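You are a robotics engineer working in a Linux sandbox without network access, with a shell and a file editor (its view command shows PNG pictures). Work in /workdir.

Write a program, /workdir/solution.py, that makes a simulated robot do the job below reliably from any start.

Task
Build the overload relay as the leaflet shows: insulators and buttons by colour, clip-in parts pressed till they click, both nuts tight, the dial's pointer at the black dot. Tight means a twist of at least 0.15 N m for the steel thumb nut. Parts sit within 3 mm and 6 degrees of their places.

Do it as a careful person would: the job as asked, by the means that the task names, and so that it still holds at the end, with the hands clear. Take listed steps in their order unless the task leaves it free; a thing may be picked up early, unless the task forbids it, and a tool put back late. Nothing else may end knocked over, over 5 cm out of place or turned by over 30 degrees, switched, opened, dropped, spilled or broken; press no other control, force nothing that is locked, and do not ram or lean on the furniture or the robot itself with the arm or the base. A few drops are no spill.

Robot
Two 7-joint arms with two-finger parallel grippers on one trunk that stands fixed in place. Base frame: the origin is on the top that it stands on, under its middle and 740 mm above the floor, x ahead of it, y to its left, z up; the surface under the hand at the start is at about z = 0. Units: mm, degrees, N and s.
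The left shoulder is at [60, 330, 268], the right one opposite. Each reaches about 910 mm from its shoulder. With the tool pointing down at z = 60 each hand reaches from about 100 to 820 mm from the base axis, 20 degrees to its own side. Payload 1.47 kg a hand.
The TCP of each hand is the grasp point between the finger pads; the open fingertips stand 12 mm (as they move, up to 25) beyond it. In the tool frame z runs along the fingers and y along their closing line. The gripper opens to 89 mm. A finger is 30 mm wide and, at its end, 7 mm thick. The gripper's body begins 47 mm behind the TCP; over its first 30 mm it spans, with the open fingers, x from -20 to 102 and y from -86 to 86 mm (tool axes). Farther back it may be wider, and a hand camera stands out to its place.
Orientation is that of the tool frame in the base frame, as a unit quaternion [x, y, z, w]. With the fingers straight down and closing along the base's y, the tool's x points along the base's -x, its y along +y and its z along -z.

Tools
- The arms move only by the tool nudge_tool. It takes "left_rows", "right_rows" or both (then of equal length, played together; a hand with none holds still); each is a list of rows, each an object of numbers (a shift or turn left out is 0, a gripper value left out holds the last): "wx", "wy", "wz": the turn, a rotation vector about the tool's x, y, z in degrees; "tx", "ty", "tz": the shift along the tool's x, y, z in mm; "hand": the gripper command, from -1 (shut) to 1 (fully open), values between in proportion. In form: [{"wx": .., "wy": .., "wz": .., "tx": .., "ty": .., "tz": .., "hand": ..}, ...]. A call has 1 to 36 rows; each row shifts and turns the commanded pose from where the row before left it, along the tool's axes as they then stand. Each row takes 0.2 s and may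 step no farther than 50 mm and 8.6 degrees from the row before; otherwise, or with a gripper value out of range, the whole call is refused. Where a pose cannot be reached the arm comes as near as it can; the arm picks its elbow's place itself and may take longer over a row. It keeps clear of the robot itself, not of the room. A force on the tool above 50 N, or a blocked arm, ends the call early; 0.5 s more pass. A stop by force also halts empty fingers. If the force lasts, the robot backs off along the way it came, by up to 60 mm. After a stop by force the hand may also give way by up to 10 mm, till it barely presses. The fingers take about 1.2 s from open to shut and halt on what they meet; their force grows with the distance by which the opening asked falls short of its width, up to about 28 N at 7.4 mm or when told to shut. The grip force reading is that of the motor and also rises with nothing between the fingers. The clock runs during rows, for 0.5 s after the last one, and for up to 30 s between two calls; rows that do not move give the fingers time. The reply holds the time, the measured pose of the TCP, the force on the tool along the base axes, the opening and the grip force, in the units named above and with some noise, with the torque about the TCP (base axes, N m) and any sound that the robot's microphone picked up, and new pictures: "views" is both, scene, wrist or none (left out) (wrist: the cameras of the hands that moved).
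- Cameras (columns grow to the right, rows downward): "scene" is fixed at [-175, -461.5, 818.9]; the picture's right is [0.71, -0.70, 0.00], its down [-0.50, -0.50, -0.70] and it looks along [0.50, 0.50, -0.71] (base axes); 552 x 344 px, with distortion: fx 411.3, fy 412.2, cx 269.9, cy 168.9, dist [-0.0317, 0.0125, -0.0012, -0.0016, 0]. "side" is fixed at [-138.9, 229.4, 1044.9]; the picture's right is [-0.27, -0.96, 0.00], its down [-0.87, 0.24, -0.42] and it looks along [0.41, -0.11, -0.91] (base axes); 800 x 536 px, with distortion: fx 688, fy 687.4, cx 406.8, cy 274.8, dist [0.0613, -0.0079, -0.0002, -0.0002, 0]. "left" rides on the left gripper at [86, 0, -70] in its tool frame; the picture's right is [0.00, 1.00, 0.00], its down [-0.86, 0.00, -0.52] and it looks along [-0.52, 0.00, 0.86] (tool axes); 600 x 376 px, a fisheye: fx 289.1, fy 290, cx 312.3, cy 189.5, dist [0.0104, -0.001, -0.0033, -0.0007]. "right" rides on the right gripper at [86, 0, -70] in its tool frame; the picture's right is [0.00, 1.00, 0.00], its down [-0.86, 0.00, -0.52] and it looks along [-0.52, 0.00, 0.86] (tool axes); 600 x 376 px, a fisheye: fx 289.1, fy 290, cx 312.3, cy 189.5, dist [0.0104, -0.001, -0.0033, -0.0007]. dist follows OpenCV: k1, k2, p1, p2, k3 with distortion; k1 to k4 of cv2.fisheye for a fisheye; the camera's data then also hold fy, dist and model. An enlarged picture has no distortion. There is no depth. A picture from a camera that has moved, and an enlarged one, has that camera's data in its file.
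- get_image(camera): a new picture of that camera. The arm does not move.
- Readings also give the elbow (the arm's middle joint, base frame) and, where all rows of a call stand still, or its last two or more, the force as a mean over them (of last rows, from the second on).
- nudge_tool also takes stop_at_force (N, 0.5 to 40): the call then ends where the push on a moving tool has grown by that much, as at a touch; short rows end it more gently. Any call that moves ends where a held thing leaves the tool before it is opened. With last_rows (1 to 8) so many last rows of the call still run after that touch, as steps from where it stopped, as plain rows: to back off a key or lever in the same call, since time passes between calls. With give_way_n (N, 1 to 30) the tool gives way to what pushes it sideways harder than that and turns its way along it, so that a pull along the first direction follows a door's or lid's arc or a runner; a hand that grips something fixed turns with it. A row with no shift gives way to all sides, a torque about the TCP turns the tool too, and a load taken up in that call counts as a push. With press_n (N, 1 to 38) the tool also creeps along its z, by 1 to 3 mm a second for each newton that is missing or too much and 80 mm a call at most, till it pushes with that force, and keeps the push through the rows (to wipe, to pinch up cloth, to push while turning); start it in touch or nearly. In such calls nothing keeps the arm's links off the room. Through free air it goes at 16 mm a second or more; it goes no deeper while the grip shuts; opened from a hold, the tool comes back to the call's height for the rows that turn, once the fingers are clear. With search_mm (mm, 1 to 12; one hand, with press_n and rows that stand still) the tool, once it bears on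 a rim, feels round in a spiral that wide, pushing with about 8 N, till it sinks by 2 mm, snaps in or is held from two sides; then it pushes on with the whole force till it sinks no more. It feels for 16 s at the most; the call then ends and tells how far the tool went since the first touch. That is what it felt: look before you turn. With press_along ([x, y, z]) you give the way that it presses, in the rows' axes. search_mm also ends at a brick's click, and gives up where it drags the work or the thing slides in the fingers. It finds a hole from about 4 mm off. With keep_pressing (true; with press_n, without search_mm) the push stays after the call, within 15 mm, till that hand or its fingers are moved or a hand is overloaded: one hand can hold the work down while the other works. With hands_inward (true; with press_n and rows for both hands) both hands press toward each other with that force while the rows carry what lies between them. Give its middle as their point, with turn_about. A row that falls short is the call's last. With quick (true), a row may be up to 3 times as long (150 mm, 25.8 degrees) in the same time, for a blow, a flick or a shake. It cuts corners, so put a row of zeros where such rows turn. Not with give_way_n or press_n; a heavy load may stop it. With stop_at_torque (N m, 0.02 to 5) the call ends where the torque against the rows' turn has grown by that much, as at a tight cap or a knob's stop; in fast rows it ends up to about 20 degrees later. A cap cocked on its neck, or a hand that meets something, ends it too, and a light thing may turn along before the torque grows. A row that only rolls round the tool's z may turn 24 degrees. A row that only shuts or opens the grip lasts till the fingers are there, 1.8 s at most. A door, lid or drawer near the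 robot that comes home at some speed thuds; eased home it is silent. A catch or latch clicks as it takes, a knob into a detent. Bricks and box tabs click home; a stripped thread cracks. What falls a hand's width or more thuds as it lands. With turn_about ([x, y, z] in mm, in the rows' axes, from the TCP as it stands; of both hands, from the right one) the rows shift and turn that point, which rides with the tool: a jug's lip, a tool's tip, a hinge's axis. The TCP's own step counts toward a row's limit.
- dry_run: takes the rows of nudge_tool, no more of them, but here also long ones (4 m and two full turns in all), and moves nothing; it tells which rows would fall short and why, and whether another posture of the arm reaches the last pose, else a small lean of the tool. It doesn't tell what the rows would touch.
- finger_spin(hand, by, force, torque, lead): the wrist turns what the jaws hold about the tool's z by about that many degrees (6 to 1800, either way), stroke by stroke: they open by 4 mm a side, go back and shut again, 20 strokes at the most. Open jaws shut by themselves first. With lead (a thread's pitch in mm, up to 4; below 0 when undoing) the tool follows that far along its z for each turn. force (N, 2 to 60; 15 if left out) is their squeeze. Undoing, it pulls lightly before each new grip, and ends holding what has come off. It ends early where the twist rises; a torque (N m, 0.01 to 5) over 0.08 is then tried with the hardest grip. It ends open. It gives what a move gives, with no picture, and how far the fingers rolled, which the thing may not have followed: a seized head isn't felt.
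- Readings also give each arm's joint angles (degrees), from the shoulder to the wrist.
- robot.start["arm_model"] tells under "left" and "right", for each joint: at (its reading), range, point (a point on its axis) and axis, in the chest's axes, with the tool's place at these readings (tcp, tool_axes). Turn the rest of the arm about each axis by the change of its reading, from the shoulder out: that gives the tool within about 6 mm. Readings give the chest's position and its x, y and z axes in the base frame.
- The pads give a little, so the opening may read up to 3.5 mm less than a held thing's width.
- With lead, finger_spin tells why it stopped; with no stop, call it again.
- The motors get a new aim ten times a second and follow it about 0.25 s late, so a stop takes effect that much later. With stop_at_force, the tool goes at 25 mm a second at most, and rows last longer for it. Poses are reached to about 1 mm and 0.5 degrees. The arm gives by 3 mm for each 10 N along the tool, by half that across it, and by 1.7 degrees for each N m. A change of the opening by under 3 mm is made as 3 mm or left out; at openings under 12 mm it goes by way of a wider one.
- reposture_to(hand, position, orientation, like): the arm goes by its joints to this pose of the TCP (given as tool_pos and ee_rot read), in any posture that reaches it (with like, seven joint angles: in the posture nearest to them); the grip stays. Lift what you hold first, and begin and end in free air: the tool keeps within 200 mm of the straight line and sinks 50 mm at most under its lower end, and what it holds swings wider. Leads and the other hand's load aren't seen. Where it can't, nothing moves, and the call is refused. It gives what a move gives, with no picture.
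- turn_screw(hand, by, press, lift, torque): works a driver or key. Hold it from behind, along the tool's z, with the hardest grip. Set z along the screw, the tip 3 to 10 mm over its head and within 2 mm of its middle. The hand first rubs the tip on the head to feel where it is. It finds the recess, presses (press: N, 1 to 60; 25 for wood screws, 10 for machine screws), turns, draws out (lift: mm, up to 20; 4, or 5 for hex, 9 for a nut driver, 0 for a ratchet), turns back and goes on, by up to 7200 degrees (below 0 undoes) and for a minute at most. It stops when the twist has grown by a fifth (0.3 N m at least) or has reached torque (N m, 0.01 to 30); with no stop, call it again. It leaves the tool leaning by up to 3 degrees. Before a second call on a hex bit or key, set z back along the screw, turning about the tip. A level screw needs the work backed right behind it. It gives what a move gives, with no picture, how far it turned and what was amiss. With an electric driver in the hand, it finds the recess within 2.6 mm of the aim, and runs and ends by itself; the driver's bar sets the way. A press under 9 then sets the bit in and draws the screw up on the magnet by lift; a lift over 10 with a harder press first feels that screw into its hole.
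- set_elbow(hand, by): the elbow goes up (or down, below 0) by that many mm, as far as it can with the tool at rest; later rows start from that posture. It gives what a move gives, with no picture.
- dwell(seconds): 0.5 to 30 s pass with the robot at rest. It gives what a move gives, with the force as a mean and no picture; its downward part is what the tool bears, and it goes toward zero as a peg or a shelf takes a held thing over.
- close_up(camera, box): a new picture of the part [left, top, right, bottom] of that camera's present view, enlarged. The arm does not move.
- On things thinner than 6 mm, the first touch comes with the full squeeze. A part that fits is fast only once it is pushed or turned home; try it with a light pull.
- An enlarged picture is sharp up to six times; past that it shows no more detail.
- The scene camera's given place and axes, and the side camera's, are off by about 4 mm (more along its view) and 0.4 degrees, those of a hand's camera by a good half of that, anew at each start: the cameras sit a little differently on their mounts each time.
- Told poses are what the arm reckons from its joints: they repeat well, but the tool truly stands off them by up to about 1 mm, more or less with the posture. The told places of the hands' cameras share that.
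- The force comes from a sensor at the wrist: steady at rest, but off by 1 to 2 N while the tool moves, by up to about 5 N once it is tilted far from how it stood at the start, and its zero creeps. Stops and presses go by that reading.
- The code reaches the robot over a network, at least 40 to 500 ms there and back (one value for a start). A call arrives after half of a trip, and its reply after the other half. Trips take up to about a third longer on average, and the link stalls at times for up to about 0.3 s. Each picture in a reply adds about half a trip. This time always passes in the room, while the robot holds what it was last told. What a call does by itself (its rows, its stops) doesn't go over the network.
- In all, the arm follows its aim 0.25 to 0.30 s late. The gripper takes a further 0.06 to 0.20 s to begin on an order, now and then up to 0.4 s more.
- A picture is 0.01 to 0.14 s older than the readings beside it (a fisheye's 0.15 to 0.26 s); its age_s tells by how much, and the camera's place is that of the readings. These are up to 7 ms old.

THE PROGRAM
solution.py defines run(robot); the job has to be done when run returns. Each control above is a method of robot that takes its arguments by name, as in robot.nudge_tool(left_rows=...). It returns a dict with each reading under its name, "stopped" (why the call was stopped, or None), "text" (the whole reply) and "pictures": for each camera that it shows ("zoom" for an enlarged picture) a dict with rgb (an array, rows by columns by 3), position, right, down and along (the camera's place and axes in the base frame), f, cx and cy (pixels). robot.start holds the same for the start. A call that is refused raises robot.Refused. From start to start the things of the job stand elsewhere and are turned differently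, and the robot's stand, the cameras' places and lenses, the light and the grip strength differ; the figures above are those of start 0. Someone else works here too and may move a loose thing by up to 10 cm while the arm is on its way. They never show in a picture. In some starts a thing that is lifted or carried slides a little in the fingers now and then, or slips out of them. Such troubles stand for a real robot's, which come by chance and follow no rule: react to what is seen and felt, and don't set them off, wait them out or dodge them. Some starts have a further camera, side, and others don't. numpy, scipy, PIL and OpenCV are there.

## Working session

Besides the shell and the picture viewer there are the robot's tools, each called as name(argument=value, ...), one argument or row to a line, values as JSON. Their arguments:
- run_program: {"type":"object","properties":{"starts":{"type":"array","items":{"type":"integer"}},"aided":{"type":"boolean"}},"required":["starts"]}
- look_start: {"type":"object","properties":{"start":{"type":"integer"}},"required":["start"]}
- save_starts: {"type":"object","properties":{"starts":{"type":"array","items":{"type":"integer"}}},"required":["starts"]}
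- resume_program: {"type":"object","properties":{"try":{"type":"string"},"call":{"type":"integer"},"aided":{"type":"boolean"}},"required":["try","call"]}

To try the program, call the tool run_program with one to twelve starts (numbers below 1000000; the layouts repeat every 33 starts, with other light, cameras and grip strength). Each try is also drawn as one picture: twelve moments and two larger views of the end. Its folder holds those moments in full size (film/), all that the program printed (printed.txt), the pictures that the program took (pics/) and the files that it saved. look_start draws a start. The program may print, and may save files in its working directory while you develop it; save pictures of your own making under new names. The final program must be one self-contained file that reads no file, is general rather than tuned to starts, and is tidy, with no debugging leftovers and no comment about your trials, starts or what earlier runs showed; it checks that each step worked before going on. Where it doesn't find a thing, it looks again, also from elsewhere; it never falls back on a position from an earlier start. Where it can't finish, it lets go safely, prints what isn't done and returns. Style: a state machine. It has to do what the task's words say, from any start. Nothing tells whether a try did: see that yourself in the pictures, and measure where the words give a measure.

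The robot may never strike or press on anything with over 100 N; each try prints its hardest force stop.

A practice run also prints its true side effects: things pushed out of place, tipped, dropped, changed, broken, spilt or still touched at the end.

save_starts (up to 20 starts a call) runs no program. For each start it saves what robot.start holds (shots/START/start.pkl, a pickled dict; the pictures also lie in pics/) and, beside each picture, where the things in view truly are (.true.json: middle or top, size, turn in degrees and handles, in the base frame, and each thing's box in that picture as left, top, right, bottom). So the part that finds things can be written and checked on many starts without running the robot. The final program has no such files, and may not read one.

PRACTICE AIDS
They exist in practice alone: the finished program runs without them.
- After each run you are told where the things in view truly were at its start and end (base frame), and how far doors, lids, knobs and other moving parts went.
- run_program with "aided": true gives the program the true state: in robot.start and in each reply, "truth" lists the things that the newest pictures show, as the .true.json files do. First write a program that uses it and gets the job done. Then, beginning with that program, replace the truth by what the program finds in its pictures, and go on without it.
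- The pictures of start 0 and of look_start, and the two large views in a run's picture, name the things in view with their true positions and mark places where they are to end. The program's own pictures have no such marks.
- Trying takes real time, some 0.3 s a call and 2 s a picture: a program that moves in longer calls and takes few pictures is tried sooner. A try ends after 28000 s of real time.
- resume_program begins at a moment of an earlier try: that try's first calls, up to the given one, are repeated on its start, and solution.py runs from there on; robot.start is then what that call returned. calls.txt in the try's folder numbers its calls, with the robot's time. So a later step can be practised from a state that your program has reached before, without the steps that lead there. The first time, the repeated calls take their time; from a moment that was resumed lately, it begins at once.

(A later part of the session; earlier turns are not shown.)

```bash
cd /workdir && cat src/s9_sight.py src/s5_find.py
```

```text
# ---------------------------------------------------------------------------------------
# Finding loose parts: edges that nothing known explains are matched with the parts' outlines
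# ---------------------------------------------------------------------------------------

COARSE = 4
BEARINGS = 12
FAIR_MERIT, GOOD_MERIT = 0.5, 0.7


def tints(rgb, white):
    """For each colour name: which pixels could be of it."""
    red, green, blue = np.moveaxis(np.log((rgb + 4.0) / white), -1, 0)
    warm, cold = red - green, blue - green
    plain = (np.abs(warm) < 0.16) & (np.abs(cold + 0.04) < 0.18)
    golden = (cold < -0.35) & (warm < 0.4)
    return {"red": (warm > 0.5) & (warm + cold > 0.3), "rust": warm > 0.4,
            "copper": (warm > 0.12) & (cold < -0.12), "blue": (cold > 0.3) & (warm < -0.2),
            "yellow": golden, "brass": golden, "white": plain, "grey": plain}


def disc(radius):
    return cv2.getStructuringElement(cv2.MORPH_ELLIPSE, (2 * int(np.ceil(radius)) + 1,) * 2)


def edges_of(image, least):
    """The pixels on edges, and twice the angle of the edges' normals."""
    across, down = (cv2.Sobel(image, cv2.CV_32F, *order, scale=125) for order in ((1, 0), (0, 1)))
    least = max(least, 3.0 * float(np.median(np.hypot(across, down)[::4, ::4].max(2))))
    edges = cv2.Canny(across.astype(np.int16), down.astype(np.int16), least, 2 * least, L2gradient=True) > 0
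    return edges, np.arctan2(2 * dots(across, down), dots(across, across) - dots(down, down))


def best_of(guesses, count):
    return sorted(guesses, key=lambda guess: -guess[0])[:count]


def stride_for(shape):
    return 0.7 + shape.reach / 40


def in_front(view, bodies, point, radius):
    """Those bodies that may hide something within a radius of a point."""
    ray = point - view.eye
    offsets = np.array([apply(pose, shape.centre) for shape, pose in bodies]) - view.eye
    aside = np.linalg.norm(offsets - np.clip(offsets @ ray / (ray @ ray), 0, 1)[:, None] * ray, axis=1)
    return [body for body, distance in zip(bodies, aside) if distance < body[0].reach + radius]


def in_sight(view, bodies):
    """Those bodies that may show in a picture."""
    corners = view.rays(np.array([(0, 0), (1, 0), (1, 1), (0, 1)]) * view.size)
    inward = unit(np.cross(corners, np.roll(corners, -1, 0)))
    return [(shape, pose) for shape, pose in bodies
            if np.all(inward @ (apply(pose, shape.centre) - view.eye) > -shape.reach)]


def colour_fit(view, shape, pose, blockers):
    """How well a picture has a shape's colours where they belong, and the share of it that is in sight."""
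    corners = view.project(apply(pose, shape.corners))
    pixels = np.stack(np.meshgrid(*np.linspace(corners.min(0), corners.max(0), 56).T), -1).reshape(-1, 2)
    points = view.eye + unit(view.rays(pixels)) * np.linalg.norm(apply(pose, shape.centre) - view.eye)
    hit = shape.first_hit(apply(inverse(pose), view.eye), apply(inverse(pose), points))
    seen = (hit >= 0) & view.inside(pixels)
    seen[seen] = ~view.hidden(points[seen], blockers)
    if seen.sum() < 20:
        return 0.0, 0.0
    names = np.array([s.colour for s in shape.solids])[hit[seen]]
    columns, rows = np.round(pixels[seen]).astype(int).T
    rgb = view.tone[rows, columns] ** 2 - 12
    dark = rgb.max(1) < 0.65 * np.percentile(rgb.max(1), 70)
    fitting = dict(tints(rgb, view.white), hole=0.2 + 0.8 * dark)
    if abs(pose[2, 2]) > 0.7:  # On its rim, a part mirrors the table, and its pointer may stand anywhere.
        fitting.update(bright=fitting["grey"], black=dark)
    shares = [fits[names == name].mean() for name, fits in fitting.items() if np.sum(names == name) > 8]
    return np.prod(shares) ** (1 / max(len(shares), 1)), seen.sum() / np.sum(hit >= 0)


def merit_of(share_of_edges, colour, in_view):
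    return share_of_edges * min(colour / 0.65, 1) * min(in_view / 0.7, 1)


class Patch:
    """A group of edges that nothing known explains."""

    def __init__(self, search, mask):
        pixels = np.argwhere(mask & search.unexplained)[:, ::-1]
        self.mask, self.middle, self.half = mask, (pixels.min(0) + pixels.max(0)) / 2, np.ptp(pixels, axis=0) / 2
        self.extent = 2 * np.linalg.norm(self.half) / search.scale
        self.spot = search.view.on_level(self.middle, search.height)
        self.is_line = min(cv2.minAreaRect(pixels.astype(np.float32))[1]) < 2 * search.scale


class Search:
    """The search of one picture for loose parts."""

    def __init__(self, view, world):
        self.view, self.world, self.height = view, world, world.bench[2, 3] + 10
        self.scale = view.scale_at(view.on_level(view.size / 2, self.height))
        smooth = cv2.GaussianBlur(view.tone, (0, 0), 0.7)
        edges, bearing = edges_of(smooth, 70)
        self.nearness = np.array([
            cv2.distanceTransform(np.uint8(~(edges & (np.cos(bearing - 2 * np.pi * k / BEARINGS) > 0.72))), cv2.DIST_L2, 3)
            for k in range(BEARINGS)])
        self.tints = tints(smooth ** 2 - 12, view.white)
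        without_shadows = smooth - 0.8 * smooth.mean(2, keepdims=True)
        self.unexplained = edges_of(without_shadows, 70)[0] & self.bare()

    def bare(self):
        """The pixels that should show the bare table, or the bare top of a plate."""
        view, bench = self.view, self.world.bench
        pixels = np.stack(np.meshgrid(*[np.arange(COARSE // 2, n, COARSE) for n in view.size]), -1)
        rays = view.rays(pixels.reshape(-1, 2))
        depth = (bench[2, 3] - view.eye[2]) / np.minimum(rays[:, 2], -1e-3)
        spots = apply(inverse(bench), view.eye + rays * depth[:, None])[:, :2]
        ground = np.all((spots > TABLE_LOW) & (spots < TABLE_HIGH), 1).astype(int)
        plates = [shape.solids[0] for shape, _ in self.world.plates()]
        for shape, pose in in_sight(view, self.world.bodies() + view.hands):
            eye, local = apply(inverse(pose), view.eye), rays @ pose[:3, :3]
            for solid in shape.solids:
                entry = solid.entry(eye, local, -shape.leeway)
                nearer = entry < depth
                depth[nearer] = entry[nearer]
                on_top = eye[2] + local[nearer, 2] * entry[nearer] > solid.centre[2] + solid.half[2] - 0.1
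                ground[nearer] = 2 * on_top * (solid in plates)
        ground[behind_balls(view.eye, view.eye + rays * depth[:, None], view.arm_balls)] = 0
        ground = ground.reshape(pixels.shape[:2])
        bare = sum(cv2.erode(np.uint8(ground == k), disc(2.5 * self.scale / COARSE)) for k in (1, 2))
        return cv2.resize(bare, tuple(view.size), interpolation=cv2.INTER_NEAREST) > 0

    def patches(self):
        """Gives patch after patch, the largest first, leaving out what is found meanwhile."""
        known = list(self.world.things)
        while self.unexplained.any():
            _, labels = cv2.connectedComponents(cv2.dilate(np.uint8(self.unexplained), disc(3 * self.scale)))
            sizes = np.bincount(labels[self.unexplained])
            if sizes.max() < 14 * self.scale:
                return
            patch = Patch(self, labels == sizes.argmax())
            if not patch.is_line:
                yield patch
            covered = np.zeros(labels.shape, np.uint8)
            for thing in self.world.things:
                if thing not in known:
                    known.append(thing)
                    pixels = self.view.project(apply(thing.pose, thing.shape.point))
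                    cv2.fillConvexPoly(covered, cv2.convexHull(np.int32(pixels)), 1)
            covered = cv2.dilate(covered, disc(3 * self.scale)) > 0
            explained = np.sum(covered & patch.mask & self.unexplained) > 5 * self.scale
            self.unexplained &= ~covered if explained else ~(covered | patch.mask)

    def kinds_like(self, patch):
        return [kind for kind in KINDS.values()
                if patch.extent > 0.55 * kind.shape.reach and np.sum(self.tints[kind.tint] & patch.mask) > 8 * self.scale ** 2]

    def explain(self, patch, lost):
        """The part that accounts best for a patch, if any does; lost: the kinds of which one may have fallen."""
        guesses = []
        for kind, level in itertools.product(self.kinds_like(patch), self.world.levels(patch.spot, patch.extent / 2 + 8)):
            for attitudes in kind.attitudes if kind in lost else kind.laid:
                tried = [self.slide(kind.shape, attitude, level, patch) for attitude in attitudes]
                guesses += [(*guess, kind) for guess in best_of(tried, 2)]
        things = [examine(self.view, self.world, kind, pose) for score, pose, kind in best_of(guesses, 10) if score > 0.55]
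        return max(filter(self.is_credible, things), key=self.weight, default=None)

    def weight(self, thing):
        return (thing.merit - 0.3) * thing.shape.reach ** 0.3 + 0.3 * (self.world.shortfall(thing.kind) > 0)

    def is_credible(self, thing):
        return thing.merit > FAIR_MERIT and abs(self.world.hovering(thing.shape, thing.pose)) < 3 and self.world.is_vacant(thing.centre)

    def meets(self, pixels, normals, moves, stride):
        """How well an outline meets the edges after each of several moves across the picture."""
        moved = np.round(pixels).astype(np.int32)[:, None] + np.round(moves).astype(np.int32)
        columns, rows = np.clip(moved, 0, self.view.size - 1).T
        bearings = np.round(np.arctan2(normals[:, 1], normals[:, 0]) * BEARINGS / np.pi).astype(int) % BEARINGS
        return np.maximum(1 - self.nearness[bearings, rows, columns] / (2.2 * stride), 0).mean(1)

    def slide(self, shape, attitude, level, patch):
        """How well a shape's outline meets the edges of a patch at best, and where."""
        view, stride = self.view, self.scale * stride_for(shape)
        pose = shift(z=level - shape.lowest(attitude)) @ attitude
        centre = apply(pose, shape.centre)
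        pose = shift(*(view.on_level(patch.middle, centre[2]) - centre)) @ pose
        _, _, pixels, normals = view.edges(shape, pose, most=150)
        room = np.abs(patch.half - np.ptp(pixels, axis=0) / 2) + (0.3 * min(shape.reach, 40) + 2) * self.scale
        moves = np.stack(np.meshgrid(*[np.arange(-r, r + 1, stride) for r in room]), -1).reshape(-1, 2)
        moves += patch.middle - (pixels.min(0) + pixels.max(0)) / 2
        scores = self.meets(pixels, normals, moves, stride)
        move = view.on_level(patch.middle + moves[scores.argmax()], centre[2]) - view.on_level(patch.middle, centre[2])
        return (scores.max() - 0.2) * shape.reach ** 0.25, shift(*move) @ pose


def examine(view, world, kind, pose, but=None):
    """A part at rest near a pose, fitted to a picture, with a merit that tells how well it fits."""
    shape = kind.shape
    blockers = in_front(view, world.bodies(but), apply(pose, shape.centre), shape.reach + 5)
    fitted, share = fit_pose([view], shape, pose, level_spread(pose, 3, 0.4, 0.7, 8), (2.5, 1.5, 0.9, 0.6), blockers)
    colour, in_view = colour_fit(view, shape, fitted, blockers)
    examine.debug = share, colour, in_view  #D
    return Thing(kind, fitted, merit_of(share, colour, in_view))


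def share_in_view(view, world, thing):
    return colour_fit(view, thing.shape, thing.pose, in_front(view, world.bodies(thing), thing.centre, thing.shape.reach))[1]


def recognise(view, world, thing):
    """A known part as a new picture shows it: at its place or, failing that, close by."""
    sightings = []
    for offset in itertools.product((0, -4, 4), repeat=2):
        sightings.append(examine(view, world, thing.kind, shift(*offset) @ thing.pose, thing))
        if sightings[0].merit > 0.8:
            break
    return max(sightings, key=lambda seen: seen.merit - apart(seen.pose, thing.pose)[0] / 100)


class Study:
    """The search of pictures from several sides for a part that may lie any way up, or lean on something."""

    def __init__(self, views, world, kind, place):
        self.views, self.world, self.kind, self.shape, self.place = views, world, kind, kind.shape, place
        self.searches = [Search(view, world) for view in views]
        self.blockers = [body for body in world.bodies() if any(in_sight(view, [body]) for view in views)]
        stride, room = stride_for(kind.shape), 0.6 * kind.shape.reach + 10
        self.offsets = np.mgrid[-room:room:stride, -room:room:stride, -16:22:stride].reshape(3, -1).T
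        self.strides = [stride * view.scale_at(place) for view in views]
        self.moves = [np.unique(np.round((view.project(place + self.offsets) - view.project(place)) / stride) * stride,
                                axis=0, return_inverse=True) for view, stride in zip(views, self.strides)]

    def rate(self, attitude):
        """How well the part's outlines meet the edges in an attitude at best, and where."""
        pose = shift(*self.place - apply(attitude, self.shape.centre)) @ attitude
        scores = sum(search.meets(*search.view.edges(self.shape, pose, most=150)[2:], moves, stride)[which.ravel()]
                     for search, (moves, which), stride in zip(self.searches, self.moves, self.strides))
        scores *= self.shape.lowest(pose) + self.offsets[:, 2] > self.world.bench[2, 3] - 3
        return scores.max(), shift(*self.offsets[scores.argmax()]) @ pose

    def climb(self, guess):
        for angle in (24, 16, 12, 8, 6):
            guess, = best_of([guess] + [self.rate(turn(*side * angle * axis) @ guess[1]) for axis in (X, Y, Z) for side in SIDES], 1)
        return guess[1]

    def fit(self, pose):
        """The part fitted to all the pictures, whose cameras are each given a little play."""
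        shape, views = self.shape, [copy.copy(view) for view in self.views]
        for reaches in ((2.5, 1.8), (1.3, 0.9), (0.7, 0.5)):
            pose, share = fit_pose(views, shape, pose, np.diag([2, 2, 2, 6, 6, 6]), reaches, self.blockers)
            for view in views:
                alone, _ = fit_pose([view], shape, pose, 0.7 * np.eye(6)[:, :3], reaches, self.blockers)
                view.camera = pose @ inverse(alone) @ view.camera
        colours, in_view = np.array([colour_fit(view, shape, pose, self.blockers) for view in views]).T
        sunk = max(-self.world.hovering(shape, pose) - 1.2, 0)
        return Thing(self.kind, pose, merit_of(share, np.average(colours, weights=in_view + 1e-3), in_view.max()) - min(sunk / 10, 0.15))

    def result(self):
        guesses = [guess for group in self.kind.attitudes for guess in best_of(map(self.rate, group), 2)]
        thing = max((self.fit(self.climb(guess)) for guess in guesses), key=lambda thing: thing.merit)
        level = self.kind.levelled(thing.pose)
        hovering = self.world.hovering(self.shape, level)
        print("  studied", thing.name, thing.centre.round(1), thing.pose[2, :3].round(2), round(thing.merit, 2), round(apart(level, thing.pose)[1], 1), round(hovering, 1))  #D
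        if apart(level, thing.pose)[1] < 5 and abs(hovering) < 2.5:
            thing.pose = shift(z=-hovering) @ level
        return thing


# ---------------------------------------------------------------------------------------
# Finding the fixture and the leaflet, and calibrating the hand cameras
# ---------------------------------------------------------------------------------------

CREAM = (1.03, 1.0, 0.87)
REDNESS = {"table": 70, "cream": 190, "black": 35, "grey": 125, "red": 150, "yellow": 165, "blue": 45}


class Ortho:
    """What a picture shows of a level square, as if seen from straight above."""

    def __init__(self, view, middle, half, cell):
        self.view, self.cell = view, cell
        count = 2 * int(half / cell) + 1
        self.origin = np.asarray(middle, float) - (count // 2 * cell, count // 2 * cell, 0)
        self.points = self.grid((0, 0), (count, count))
        pixels = view.project(self.points).astype(np.float32)
        blur = max(0.4 * cell * view.focal[0] / np.linalg.norm(middle - view.eye), 0.6)
        self.rgb = cv2.remap(cv2.GaussianBlur(view.rgb.astype(np.float32), (0, 0), blur), pixels, None, cv2.INTER_LINEAR)
        self.seen = view.inside(pixels, 1)

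    def grid(self, low, high):
        rows, columns = np.mgrid[low[0]:high[0], low[1]:high[1]]
        return self.origin + self.cell * np.stack([rows, columns, 0 * rows], -1)

    def drawing(self, shape, pose, border=0):
        """Which solid of a shape each cell round it shows, and the first of these cells."""
        rays = apply(pose, shape.corners) - self.view.eye
        shadow = self.view.eye + rays * (self.origin[2] - self.view.eye[2]) / rays[:, 2:]
        cells = (shadow - self.origin)[:, :2] / self.cell
        low, high = np.floor(cells.min(0)).astype(int) - border, np.ceil(cells.max(0)).astype(int) + border + 1
        back = inverse(pose)
        hit = shape.first_hit(apply(back, self.view.eye), apply(back, self.grid(low, high).reshape(-1, 3)))
        return hit.reshape(high - low), low

    def best_place(self, scores, low, pose):
        """The highest score of a drawing slid over the square, and the pose that goes with it."""
        cell = np.unravel_index(scores.argmax(), scores.shape)
        return scores[cell], shift(*(cell - low) * self.cell) @ pose


def spot_fixture(view, guess, half, cell, turns):
    """Where round a guess the picture is most like the fixture, and how like it (0 to 1)."""
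    ortho = Ortho(view, guess[:3, 3], half, cell)
    tone = np.sqrt(np.where(ortho.seen, ortho.rgb[..., 0], REDNESS["table"]))
    tones = np.sqrt(np.array([REDNESS[s.colour] for s in FIXTURE.solids] + [REDNESS["table"]], np.float32))
    found = []
    for angle in turns:
        pose = guess @ turn(z=angle)
        hit, low = ortho.drawing(FIXTURE, pose, 2)
        near = cv2.dilate((hit >= 0).astype(np.float32), np.ones((5, 5)))
        drawn = cv2.GaussianBlur(tones[hit], (0, 0), 0.7)
        drawn = (drawn - np.average(drawn, weights=near)) * near
        total, squares, product = (cv2.matchTemplate(a, b, cv2.TM_CCORR)
                                   for a, b in ((tone, near), (tone ** 2, near), (tone, drawn)))
        scatter = np.sqrt(np.maximum(squares - total ** 2 / near.sum(), near.sum()))
        found.append(ortho.best_place(product / scatter / np.linalg.norm(drawn), low, pose))
    return max(found, key=lambda item: item[0])


def fit_pose(views, shape, pose, spread, reaches, blockers=()):
    """The pose at which a shape's edges lie on those of the pictures, and the share that do."""
    pivot = shift(*shape.centre)

    def moved(change):
        return pose @ pivot @ step(spread @ change) @ inverse(pivot)

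    change = np.zeros(spread.shape[1])
    for reach in reaches:
        matches = [Match(view, shape, moved(change), blockers, reach) for view in views]
        change = robust_solve(lambda x: np.concatenate([m.misfit(moved(x)) for m in matches]), change, matches)
    return moved(change), agreement(views, shape, moved(change), blockers)


def best_fit(views, shape, guesses, spread, blockers=()):
    """The best of the fits from several guesses; the first alone will do if it is beyond doubt."""
    fits = []
    for guess in guesses:
        fits += [fit_pose(views, shape, guess, spread, (reach, 1.2, 0.7, 0.4), blockers) for reach in (3, 1.5)]
        if max(share for _, share in fits[:2]) > 0.8:
            break
    best_fit.count = len(fits) // 2  #D
    return max(fits, key=lambda fit: fit[1] - apart(fit[0], guesses[0])[0] / 100)


def agreement(views, shape, pose, blockers=()):
    """The share of a shape's visible edge points at which the pictures do have an edge."""
    matches = [Match(view, shape, pose, blockers, 0.8) for view in views]
    hits = np.concatenate([m.trust * (np.abs(m.offsets) < max(0.3 * m.scale, 0.8)) for m in matches])
    return hits.sum() / max(len(hits), 12)


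def level_spread(pose, sideways, upward, tilt, swivel):
    """How far a pose may be off, for a thing whose height and tilt are better known than the rest."""
    return np.kron(np.eye(2), pose[:3, :3].T) @ np.diag([sideways, sideways, upward, tilt, tilt, swivel])


def locate_fixture(view, guess):
    """The fixture's pose in an enlarged picture of it, and the share of its edges that are there."""
    _, pose = spot_fixture(view, guess, 360, 3.0, np.arange(-4, 5, 2))
    pose, _ = fit_pose([view], FIXTURE, pose, level_spread(pose, 8, 8, 0.05, 3), (6, 5, 4, 3))
    return fit_pose([view], FIXTURE, pose, level_spread(pose, 8, 8, 0.5, 3), (2, 1.2, 0.8, 0.8))


def calibrate(views, poses):
    """A camera mount's error and the fixture's true pose, from where each picture puts it."""
    spread = np.array([3, 3, 4, 0.3, 0.3, 0.3, 20, 20, 20, 0.1, 0.1, 5])
    level = shift(*poses[0][:3, 3]) @ turn(z=heading(poses[0][:, 0]))

    def misfit(change):
        mount, move = np.split(spread * change, 2)
        errors = [inverse(level @ step(move)) @ view.corrected(mount) @ inverse(view.camera) @ pose
                  for view, pose in zip(views, poses)]
        return np.concatenate([change] + [np.r_[error[:3, 3] / 0.3, turn_of(error) / 0.06] for error in errors])

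    mount, move = np.split(spread * least_squares(misfit, np.zeros(12), loss="soft_l1", f_scale=2).x, 2)
    return mount, level @ step(move)


def white_of(views, poses):
    """The colour that white has in a camera's pictures, from the fixture's cream plate."""
    rim = [(u, v, 10) for u in (-82, 82) for v in range(-50, 51, 10)] + [(u, -69, 10) for u in range(-70, 71, 10)]
    pixels = [np.clip(view.project(apply(pose, rim)), 0, view.size - 1).astype(int) for view, pose in zip(views, poses)]
    colours = np.concatenate([view.rgb[at[:, 1], at[:, 0]] for view, at in zip(views, pixels)]) + 1.0
    return np.median(colours / colours[:, 1:2], 0) / CREAM


def find_leaflet(views, bench):
    """The pose of the leaflet's foot: where a sheet's rim is pale and what lies round it is not."""
    along = np.linspace(0.05, 0.95, 10)
    rim = np.array([(420 * s - 210, y, 0) for s in along for y in (0, 300)]
                   + [(x, 300 * s, 0) for s in along for x in (-210, 210)])
    outward = np.array([-Y, Y] * 10 + [-X, X] * 10)
    probes = apply(LEAFLET_LEAN, np.array([rim - 9 * outward, rim + 9 * outward]))
    feet = np.array([bench @ shift(u, v) @ turn(z=yaw) for u in range(-180, 181, 12)
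                     for v in range(110, 271, 10) for yaw in np.arange(-17.5, 18, 2.5)])
    points = np.einsum("nij,abj->nabi", feet[:, :3, :3], probes) + feet[:, None, None, :3, 3]
    score = np.zeros(len(feet))
    for view in views:
        pale = np.log(cv2.GaussianBlur(view.rgb.min(2), (0, 0), 1.0) + 8.0)
        pixels = view.project(points)
        columns, rows = np.moveaxis(np.clip(np.round(pixels), 0, view.size - 1).astype(int), -1, 0)
        contrast = pale[rows[:, 0], columns[:, 0]] - pale[rows[:, 1], columns[:, 1]]
        score += (np.clip(contrast / 0.4, -1, 1) * view.inside(pixels).all(1)).mean(1)
    return feet[score.argmax()], score.max() / len(views)
```

```bash
cd /workdir && cat src/sb_carry.py src/sc_fit.py
```

```text
# ---------------------------------------------------------------------------------------
# Picking parts up, passing them from hand to hand and putting them down
# ---------------------------------------------------------------------------------------

BACKS = (0, 8, 20, 40, 70)
SLIDES = [shift(x, 0, z) @ turn(y=angle) for x, z, angle in itertools.product((0, -4, 4), (0, -4, 4, 8), (0, -12, 12))]


def tools_for(kind, hold, pose):
    """The different tool poses that take a part by a hold."""
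    tools = np.array([pose @ likeness @ hold.tool @ roll for roll in hold.rolls
                      for likeness in (kind.symmetries if hold.use is Use.FIT else kind.likenesses)])
    return tools[np.unique(np.round(tools.reshape(-1, 16) + 1e-4, 2), axis=0, return_index=True)[1]]


def backed_off(tool, way):
    """A tool comes and goes along its axis, or straight down and up if it hardly leans."""
    return shift(z=way) @ tool if tool[2, 2] < -0.95 else tool @ shift(z=-way)


def tracks_of(tools, backs=BACKS):
    return np.array([[backed_off(tool, way) for way in backs] for tool in tools])


def tilts(tools):
    return np.degrees(np.arccos(np.clip(-tools[:, 2, 2], -1, 1)))


class Carrier:
    def __init__(self, rig):
        self.rig, self.world = rig, rig.world
        self.hand = self.thing = self.hold = self.grasp = None
        self.failed_picks = {hand: [] for hand in HANDS}

    @property
    def in_hand(self):
        """The held part's pose in the tool frame."""
        return self.rig.loads[self.hand][1]

    @property
    def held(self):
        return self.rig.tool(self.hand) @ self.in_hand

    def plan_pick(self, thing):
        """The hand, hold, tool pose and opening to take a part with, and the posture over it."""
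        self.rig.make_room(thing.centre)
        best = (np.inf,)
        for hold, room in itertools.product(thing.kind.holds, (7, 3.5, 2)):
            least = hold.cost + 6 / room
            tools = tools_for(thing.kind, hold, thing.pose)
            tools = tools[tilts(tools) < 50]
            for hand in HANDS if len(tools) and least < best[0] else ():
                opening = min(hold.width + 2 * room, WIDEST)
                failures = [sum(max(apart(tool, failed)) < 10 for failed in self.failed_picks[hand]) for tool in tools]
                costs = least + tilts(tools) / 20 + 5 * np.array(failures)
                found = self.rig.planner(hand, opening, but=thing).approach(tracks_of(tools), costs)
                if found and found[1] < best[0]:
                    best = found[1], hand, hold, tools[found[0]], opening, found[2]
        if len(best) == 1:
            raise OutOfReach(f"no hand can take the {thing.name}")
        return best[1:]

    def pick(self, thing, hand, hold, tool, opening, posture):
        print("pick", thing.name, hand, hold.use.name, hold.width, round(hold.cost, 1), opening, posture.round())  #D
        grasp = inverse(thing.pose) @ tool
        self.failed_picks[hand].append(tool)
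        self.rig.travel(hand, posture, opening)
        is_thin = thing.centre[2] - thing.shape.lowest(thing.pose) < 2.5
        for back in (thing.shape.reach + 5, -1.2 if is_thin else 0):
            view = self.rig.snap(hand, thing.centre, 2.2 * thing.shape.reach + 20)
            if share_in_view(view, self.world, thing) > 0.55:
                seen = recognise(view, self.world, thing)
                print("  seen", round(seen.merit, 2), np.round(examine.debug, 2), np.round(apart(seen.pose, thing.pose), 2))  #D
                if seen.merit < FAIR_MERIT:
                    raise Trouble(f"the {thing.name} is not where it was")
                thing.pose = seen.pose
            self.rig.feel_way(hand, backed_off(thing.pose @ grasp, back))
        self.close_on(hand, thing, hold, thing.pose, grasp)
        self.failed_picks[hand].pop()
        self.world.things.remove(thing)
        self.rig.glide(hand, backed_off(self.rig.tool(hand), BACKS[-1]), 12)
        self.measure()

    def resting_attitude(self):
        """How the held part is best set down: with the tool upright, or leaning so that the part tips onto its base."""
        kind = self.thing.kind
        if self.hold.use is Use.TIP:
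            return POINTING_DOWN @ turn(y=60) @ self.in_hand
        return min((group[0] @ likeness for group in kind.attitudes for likeness in kind.likenesses),
                   key=lambda attitude: (attitude @ self.grasp)[2, 2])

    def plan_setting_down(self):
        """A roomy place nearby; gives the tool's pose there and the posture over it."""
        rig, shape, bench = self.rig, self.thing.shape, self.world.bench
        spots = apply(bench, np.mgrid[-440:441:20, -240:141:20, 0:1].reshape(3, -1).T)
        keep_off = (self.world.bodies(), shape.reach), (self.world.leaflet, 60), (self.world.robot_posts, 110)
        room = np.min([body.distance(apply(inverse(pose), spots)) - least for bodies, least in keep_off for body, pose in bodies]
                      + [np.linalg.norm((spots - arm.shoulder)[:, :2], axis=1) - 240 for arm in rig.arms.values()], 0)
        costs = np.linalg.norm(spots - rig.tool(self.hand)[:3, 3], axis=1) / 150 - np.minimum(room, 45) / 10
        planner = rig.planner(self.hand, min(self.hold.width + 10, WIDEST))
        attitude = self.resting_attitude()
        resting = shift(*-apply(attitude, shape.centre)[:2], -shape.lowest(attitude)) @ attitude
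        for spot in spots[room > 8][np.argsort(costs[room > 8])][:80]:
            tools = shift(*spot) @ np.array(spun(resting, 360, 30)) @ inverse(self.in_hand)
            found = planner.approach([[shift(z=rise) @ tool for rise in (5, 30, 70)] for tool in tools], np.zeros(len(tools)))
            if found and found[1] < 3:
                return tools[found[0]], found[2]
        raise OutOfReach(f"there is no room to set the {self.thing.name} down")

    def set_down(self):
        """Sets the part on the table, where it will have to be looked at anew."""
        rig, hand, thing = self.rig, self.hand, self.thing
        tool, posture = self.plan_setting_down()
        resting = tool @ self.in_hand
        rig.travel(hand, posture)
        with contextlib.suppress(Trouble):
            self.measure()
        rig.glide(hand, shift(z=45) @ resting @ inverse(self.in_hand))
        rig.touch(hand, shift(z=-8) @ resting @ inverse(self.in_hand), 3.0)
        print("  set down", resting[:3, 3].round(), (self.held - resting)[2, 3], rig.posture(hand).round())  #D
        self.confirm_hold()
        self.let_go(5)
        self.world.things.append(Thing(thing.kind, thing.kind.levelled(resting), FAIR_MERIT))
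        rig.glide(hand, shift(z=BACKS[-1]) @ rig.tool(hand), 12)

    def meetings(self, grasp):
        """Costs and poses of the giving tool at which both tools lean alike, straight out from their shoulders."""
        centre = apply(self.in_hand, self.thing.shape.centre)
        for place in itertools.product((160, 210, 260, 310), (-100, -50, 0, 50, 100), (90, 130, 180, 240)):
            outward = unit([(place - self.rig.arms[hand].shoulder) * (1, 1, 0) for hand in (self.hand, other_hand(self.hand))])
            lean = min((1 - grasp[2, 2]) / (1 - outward[0] @ outward[1]), 1)
            tool = shift(*place)
            tool[:3, :3] = Rotation.align_vectors(lean ** 0.5 * outward - (1 - lean) ** 0.5 * Z, [Z, grasp[:3, 2]])[0].as_matrix()
            over_fixture = np.linalg.norm((tool - self.world.bench)[:2, 3]) < 110
            yield place[2] / 80 + abs(place[1]) / 200 + 2 * over_fixture, tool @ shift(*-centre)

    def plan_passing(self):
        giver, taker = self.hand, other_hand(self.hand)
        own = hand_balls(self.hold.width + 6)
        options = [(cost + hold.cost - 2 * grasp[2, 0], tool, hold, grasp)
                   for hold in self.thing.kind.holds if hold.use is Use.FIT for grasp in tools_for(self.thing.kind, hold, self.in_hand)
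                   if ball_gap(own, carry_balls(grasp[None], hand_balls(hold.width + 12))[0]) > 1
                   for cost, tool in self.meetings(grasp)]
        planner = self.rig.planner(giver, load=self.rig.loads[giver])
        for _, tool, hold, grasp in sorted(options, key=lambda option: option[0])[:400]:
            if self.world.clearance(carry_balls(np.array([tool, tool @ grasp]), own)).min() > TRAVEL_MARGIN + 6:
                giving = planner.approach(tracks_of([tool], (50, 25, 0)), [0], TRAVEL_MARGIN + 5)
                if giving and giving[1] < 2.5:
                    taking = self.rig.planner(taker, hold.width + 12, beside=[giving[2]]).approach(tracks_of([tool @ grasp]), [0])
                    if taking and taking[1] < 2.5:
                        return giving[2], taking[2], hold, inverse(self.in_hand) @ grasp
        raise OutOfReach(f"the {self.thing.name} can't be passed to the other hand")

    def pass_over(self):
        giver, taker, shape, width = self.hand, other_hand(self.hand), self.thing.shape, self.hold.width
        giving, taking, hold, grasp = self.plan_passing()
        self.rig.travel(giver, giving)
        self.measure()
        print("pass", giving.round(), taking.round(), self.rig.tool(giver)[:3, 3].round())  #D
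        self.rig.swing_open(taker, taking, hold.width + 12)
        pose = self.held
        for back in (25, 0):
            view = self.rig.snap(taker, apply(pose, shape.centre), 2 * shape.reach + 24)
            before = pose  #D
            guesses = [pose @ shift(*offset) for offset in itertools.product((0, -2.5, 2.5), repeat=3)]
            pose, share = best_fit([view], shape, guesses, np.diag([2, 2, 2, 1, 1, 1]))
            print("  offered", best_fit.count, round(share, 2), (inverse(before) @ pose)[:3, 3].round(2), turn_of(inverse(before) @ pose).round(1))  #D
            if share < FAIR_MERIT:
                raise Trouble(f"the {self.thing.name} is not where it is held out")
            self.rig.feel_way(taker, pose @ grasp @ shift(z=-back))
        self.close_on(taker, self.thing, hold, pose, grasp)
        print("  forces", self.rig.force(giver), self.rig.force(taker))  #D
        self.rig.grip(giver, width + 8)
        self.rig.loads[giver] = None
        self.rig.glide(giver, self.rig.tool(giver) @ shift(z=-50), 10)
        self.measure()

    def close_on(self, hand, thing, hold, pose, grasp):
        in_hand, opening = inverse(self.rig.tool(hand)) @ pose, self.rig.gap(hand)
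        self.rig.grip(hand, 0)
        print("  gap", self.rig.gap(hand), hold.width)  #D
        if not max(hold.width - 3.6, 0.4 * hold.width) < self.rig.gap(hand) < hold.width + 1.5:
            self.rig.grip(hand, opening)
            raise Trouble(f"the fingers did not close on the {thing.name}")
        self.hand, self.thing, self.hold, self.grasp = hand, thing, hold, grasp
        self.rig.loads[hand] = thing.shape, in_hand

    def is_holding(self):
        return self.hand is not None and self.rig.gap(self.hand) > 0.4 * self.hold.width

    def confirm_hold(self):
        if not self.is_holding():
            raise Trouble(f"the {self.thing.name} slipped from the fingers")

    def measure(self, views=None):
        """Looks how the part lies between the fingers, in which it may have slid."""
        self.confirm_hold()
        shape = self.thing.shape
        views = views or [self.rig.snap(self.hand, apply(self.held, shape.centre), 2 * shape.reach + 20)]
        tool, pivot = self.rig.tool(self.hand), shift(z=fingertip(self.hold.width) - 5)
        spread = np.kron(np.eye(2), self.in_hand[:3, :3].T) @ np.diag([2.5, 1.5, 2.5 if len(views) > 1 else 1, 0.2, 5, 0.3])
        squaring = turn(*np.degrees(np.cross((self.in_hand @ self.grasp)[:3, 1], Y)))
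        guesses = [tool @ pivot @ slide @ squaring @ inverse(pivot) @ self.in_hand for slide in SLIDES]
        pose, share = best_fit(views, shape, guesses, spread, self.world.bodies())
        print("  in hand", len(views), best_fit.count, [round(float(agreement([v], shape, pose, self.world.bodies())), 2) for v in views], (apply(inverse(tool) @ pose, shape.centre) - apply(self.in_hand, shape.centre)).round(2), turn_of(inverse(tool) @ pose @ inverse(self.in_hand)).round(1))  #D
        if share < FAIR_MERIT:
            raise Trouble(f"the {self.thing.name} does not lie in the fingers as it should")
        self.rig.loads[self.hand] = shape, inverse(tool) @ pose

    def let_go(self, room):
        self.rig.grip(self.hand, min(self.hold.width + 2 * room, WIDEST))
        self.rig.loads[self.hand] = self.hand = None


# ---------------------------------------------------------------------------------------
# Fitting parts
# ---------------------------------------------------------------------------------------

HOVER, AIMING_HEIGHT = 100.0, 48.0
THREAD_START, PITCH, NUT_ROOM = 6.2, 1.0, 2.3
SNUG, TIGHTENINGS = 0.1, (0.3, 0.3, 0.24, 0.24, 0.19, 0.19)


class Fitter:
    """Fits the part that the carrier holds. seat: where it belongs, as that hand's camera sees it."""

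    def __init__(self, rig, carrier, job):
        self.rig, self.carrier, self.world, self.job, self.hand = rig, carrier, rig.world, job, carrier.hand
        self.name, self.shape = job.kind.name, job.kind.shape
        rig.make_room(apply(self.world.bench, job.seat[:3, 3]))
        self.place, self.hover, self.room = self.plan()
        self.seat = self.world.bench @ self.place
        self.relay = Shape(HOUSING + [solid.shifted(done.seat[:3, 3]) for done in JOBS[:JOBS.index(job)]
                                      if done.fastening == "clip" for solid in done.kind.shape.solids])
        self.cameras = [self.hand]
        self.is_engaged, self.is_fastened = False, job.fastening == "lay"
        rig.has_clicked = False
        self.ih = carrier.in_hand  #D

    def plan(self):
        """Which way round the part goes in, the posture over it, and how far each finger may open there."""
        job, carrier = self.job, self.carrier
        places = np.array([job.seat @ symmetry for symmetry in job.kind.symmetries])
        tools = self.world.bench @ places @ inverse(carrier.in_hand)
        upright = tilts(tools) < (4 if job.fastening == "screw" else 30)
        tracks = [[shift(z=rise) @ tool for rise in np.linspace(0, HOVER - job.seat[2, 3], 7)] for tool in tools[upright]]
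        for room, margin in ((5, 0.3), (3, 0.3), (2, 0.3), (2, -3)) if tracks else ():
            planner = self.rig.planner(self.hand, carrier.hold.width + 2 * room)
            found = planner.approach(tracks, np.zeros(len(tracks)), margin)
            if found:
                return places[upright][found[0]], found[2], room
        raise OutOfReach(f"the {self.name} can't be brought to its seat as it is held")

    def over_seat(self, height):
        return shift(z=height) @ self.seat @ inverse(self.carrier.in_hand)

    def height(self):
        return (self.carrier.held - self.seat)[2, 3]
#D
    def report(self, tag):  #D
        p = inverse(self.seat) @ self.rig.tool(self.hand) @ (shift(0, 0, self.ih[2, 3]) @ POINTING_DOWN if self.job.fastening == "screw" else self.ih)  #D
        print("   ", tag, p[:3, 3].round(1), turn_of(p).round(1), self.rig.force(self.hand).round(), round(self.rig.twist(self.hand), 3), "gap", self.rig.gap(self.hand), (self.rig.reading["stopped"] or "")[:70], self.rig.reading.get("heard", ""))  #D

    def bring(self):
        """Brings the part over its seat and measures both there, with both cameras."""
        rig, carrier = self.rig, self.carrier
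        rig.travel(self.hand, self.hover)
        carrier.measure()
        with contextlib.suppress(OutOfReach):
            self.post_watcher()
        rig.glide(self.hand, self.over_seat(self.aiming_height()), 10)
        bench, views = self.both_views(carrier.held)
        carrier.measure(views)
        self.seat = bench @ self.place
        self.ih = carrier.in_hand  #D

    def aiming_height(self):
        return max(self.job.entry + 9, AIMING_HEIGHT - self.place[2, 3])

    def post_watcher(self):
        """Brings the other hand's camera to where it sees the held part, across the sight of the first."""
        rig, watcher = self.rig, other_hand(self.hand)
        tool = self.over_seat(self.aiming_height())
        held = tool @ self.carrier.in_hand
        target = apply(held, (0, 0, 5))
        poses = looking_poses(target, 300, (55, 65, 45), 30.0)
        eyes = poses[:, :3, :3] @ LENS + poses[:, :3, 3]
        hand = [(hand_shape(rig.gap(self.hand)), tool)]
        hidden = np.array([behind_bodies(eye, apply(held, self.shape.point[::4]), hand).mean() for eye in eyes])
        crossing = 1 - (unit(eyes - target) @ unit(apply(tool, LENS) - target)) ** 2
        costs = np.repeat([0, 0.3, 0.6], len(poses) // 3) - 6 * np.minimum(4 * (1 - hidden), 1) * np.minimum(crossing / 0.7, 1)
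        costs += 1.5 * (poses[:, :3, 1] @ tool[:3, 1]) ** 2
        postures, _ = rig.arms[self.hand].solve(np.array([rig.tool(self.hand), self.over_seat(0)]), [rig.posture(self.hand)] * 2)
        planner = rig.planner(watcher, WIDEST, beside=list(postures))
        points = target + list(itertools.product((-5, 5), repeat=3))
        self.cameras.append(rig.look_from({watcher: planner}, poses, costs, points, rig.swing_open))

    def sight_relay(self, hand, part):
        """Where a hand's camera puts the relay, which has a little play in the fixture."""
        bench = self.world.bench
        view = self.rig.snap(hand, apply(bench, (0, 0, 30)), 200)
        blockers = in_sight(view, self.world.bodies()[1:] + [(self.shape, part)])
        pose, share = fit_pose([view], FIXTURE, bench, level_spread(bench, 2, 2, 0.3, 0.5), (3, 2, 1.3, 0.9), blockers)
        pose = pose if share > 0.35 else bench
        clipped = [job.kind.shape for job in JOBS if job.fastening == "clip"]
        blockers = [body for body in blockers if body[0] not in clipped] + [(self.shape, part)]
        relay, share2 = fit_pose([view], self.relay, pose, level_spread(pose, 1, 0.1, 0.05, 0.5), (1.5, 1, 0.7, 0.5), blockers)
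        print("  fixture", hand, round(share, 2), (inverse(bench) @ pose)[:3, 3].round(2), round(share2, 2), (inverse(pose) @ relay)[:3, 3].round(2), turn_of(inverse(bench) @ relay).round(2))  #D
        return relay if share2 > 0.35 else pose

    def both_views(self, part):
        """Where the working hand's camera puts the relay, and both cameras' pictures of the part, made to agree on that."""
        relays = {hand: self.sight_relay(hand, part) for hand in self.cameras}
        views = [self.rig.snap(hand, apply(part, self.shape.centre), 2 * self.shape.reach + 20) for hand in self.cameras]
        for hand, view in zip(self.cameras, views):
            view.camera = relays[self.hand] @ inverse(relays[hand]) @ view.camera
        return relays[self.hand], views

    def bear_down(self, force, **options):
        self.rig.play(self.hand, [{}] * 8, press_n=force, press_along=(-self.rig.tool(self.hand)[2, :3]).tolist(), **options)
        self.report("press %d %s" % (force, list(options)[0][:4]))  #D

    def press(self, force):
        """Pushes straight down, giving way sideways, till the tool sinks no more or something clicks."""
        for _ in range(4):
            before = self.rig.tool(self.hand)
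            self.bear_down(force, give_way_n=2)
            if self.rig.has_clicked or (before - self.rig.tool(self.hand))[2, 3] < 2:
                return

    def insert(self):
        self.rig.feel_way(self.hand, self.over_seat(self.job.entry + 3))
        self.report("corrected")  #D
        self.sink()

    def sink(self):
        """Lowers the part in its guides, as far as it goes without force."""
        rig, job = self.rig, self.job
        entered = {"lay": 2.0, "clip": 3.5, "screw": THREAD_START + 2.0}[job.fastening]
        rig.touch(self.hand, self.over_seat(-4))
        self.report("touch")  #D
        self.carrier.confirm_hold()
        self.press(5)
        if self.height() > max(job.entry - 3, entered):
            self.bear_down(8, search_mm=3)
            self.press(5)
        for force in (10, 17):
            if entered < self.height() < job.entry - 3:
                self.press(force)
        if self.height() > entered and not rig.has_clicked:
            raise Trouble(f"the {self.name} does not go in")
        self.is_engaged = True

    def fasten(self):
        {"lay": self.release, "clip": self.clip, "screw": self.screw}[self.job.fastening]()

    def click_home(self, forces):
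        for force in forces:
            if not self.rig.has_clicked:
                self.press(force)
        self.is_fastened = self.rig.has_clicked

    def clip(self):
        """Presses till it clicks: in the grip, and then from above if the part would slide through the fingers."""
        self.click_home((10, 17, 22) if self.job.push else (10, 17, 24, 31, 38, 38))
        self.release()
        if self.job.push and not self.is_fastened:
            self.push_from_above()

    def push_from_above(self):
        rig, (gap, top) = self.rig, self.job.push
        above = rig.tool(self.hand)
        tool = shift(*apply(self.seat, (0, 0, top)) - apply(above, (0, 0, fingertip(gap)))) @ above
        rig.grip(self.hand, gap)
        rig.feel_way(self.hand, shift(z=10) @ tool)
        rig.touch(self.hand, shift(z=-3) @ tool)
        self.click_home((17, 24, 31, 38, 38))
        rig.grip(self.hand, gap + 12)
        rig.glide(self.hand, above, 48)

    def free_rolls(self):
        """The least and the most that the tool can be rolled from where it stands."""
        rig, arm = self.rig, self.rig.arms[self.hand]
        rolls = np.arange(-240, 241, 6)
        postures = rig.posture(self.hand) + np.outer(rolls * arm.axes[6, 2], np.eye(7)[6])
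        planner = rig.planner(self.hand, 12, beside=[rig.posture(other_hand(self.hand))])
        barred = (planner.clearance(postures, 0) < -1) | (postures[:, 6] < arm.low[6] + 15) | (postures[:, 6] > arm.high[6] - 15)
        return max(rolls[barred & (rolls < 0)], default=-246) + 6, min(rolls[barred & (rolls > 0)], default=246) - 6

    def stroke(self, begin, wrist, rows, torque):
        """Takes a new grip on the nut and turns it; tells whether the twist rose to a torque.

        The fingers open only just clear of the nut, for the stems and the label stand close.
        """
        rig, hand = self.rig, self.hand
        back = (wrist - rig.posture(hand)[6]) * rig.arms[hand].axes[6, 2]
        rig.play(hand, [grip_row(self.carrier.hold.width + 2 * NUT_ROOM)] + [{"wz": float(back / 11)}] * 11)
        rig.glide(hand, begin)
        rig.grip(hand, 0)
        self.carrier.confirm_hold()
        stopped = rig.play(hand, rows, stop_at_torque=torque)
        self.report("stroke %.2f" % torque)  #D
        return "torque" in (stopped or "")

    def screw(self):
        """Runs the nut down stroke by stroke, then tightens it as hard as the grip allows."""
        rig, hand, tool, height = self.rig, self.hand, self.rig.tool(self.hand), self.height()
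        least, most = self.free_rolls()
        first = max(least, min(most, 96) - 192)
        sweep = max(min(most - first, 192) // 12, 4) * 12
        print("  rolls", least, most, first, sweep)  #D
        wrist = rig.posture(hand)[6] + first * rig.arms[hand].axes[6, 2]
        start = shift(*self.seat[:2, 3], tool[2, 3]) @ turn(z=heading(-tool[:, 0])) @ POINTING_DOWN @ turn(z=first)
        for turns in np.arange(0.3, 1.7 * THREAD_START / PITCH, sweep / 360):
            begin = shift(z=-min(turns * PITCH, height - 0.9)) @ start
            if self.stroke(begin, wrist, [{"wz": 12.0}] * (sweep // 12), SNUG):
                break
        self.is_fastened = any(self.stroke(begin, wrist, [{"wz": min(sweep / 36, 3.0)}] * 36, torque) for torque in TIGHTENINGS)
        self.room = NUT_ROOM
        self.release()

    def release(self):
        self.carrier.let_go(self.room)
        self.rig.glide(self.hand, shift(z=HOVER - self.place[2, 3]) @ self.rig.tool(self.hand), 48)

    def inspect(self):
        """How the part lies off its seat; None if it is not to be seen there."""
        relay, views = self.both_views(self.seat)
        self.seat = relay @ self.place
        guesses = [self.seat @ shift(*offset) for offset in itertools.product((0, -4, 4), (0, -4, 4), (0, 4, 8, 14, 21))]
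        pose, share = best_fit(views, self.shape, guesses, level_spread(self.seat, 1.5, 3, 3, 3), self.world.bodies())
        print("  seated", best_fit.count, round(share, 2), (inverse(self.seat) @ pose)[:3, 3].round(2), turn_of(inverse(self.seat) @ pose).round(1))  #D
        return inverse(self.seat) @ pose if share > FAIR_MERIT else None

    def is_over_seat(self):
        return np.linalg.norm((self.rig.tool(self.hand) - self.seat)[:2, 3]) < 50

    def come_back(self):
        self.rig.swing_open(self.hand, self.hover, self.carrier.hold.width + 2 * self.room)

    def retake(self, offset):
        """Grips the part again where it stands in its guides."""
        carrier, pose = self.carrier, self.seat @ offset
        self.come_back()
        self.rig.feel_way(self.hand, pose @ carrier.grasp)
        carrier.close_on(self.hand, carrier.thing, carrier.hold, pose, carrier.grasp)
        self.ih = carrier.in_hand  #D
        self.sink()
```

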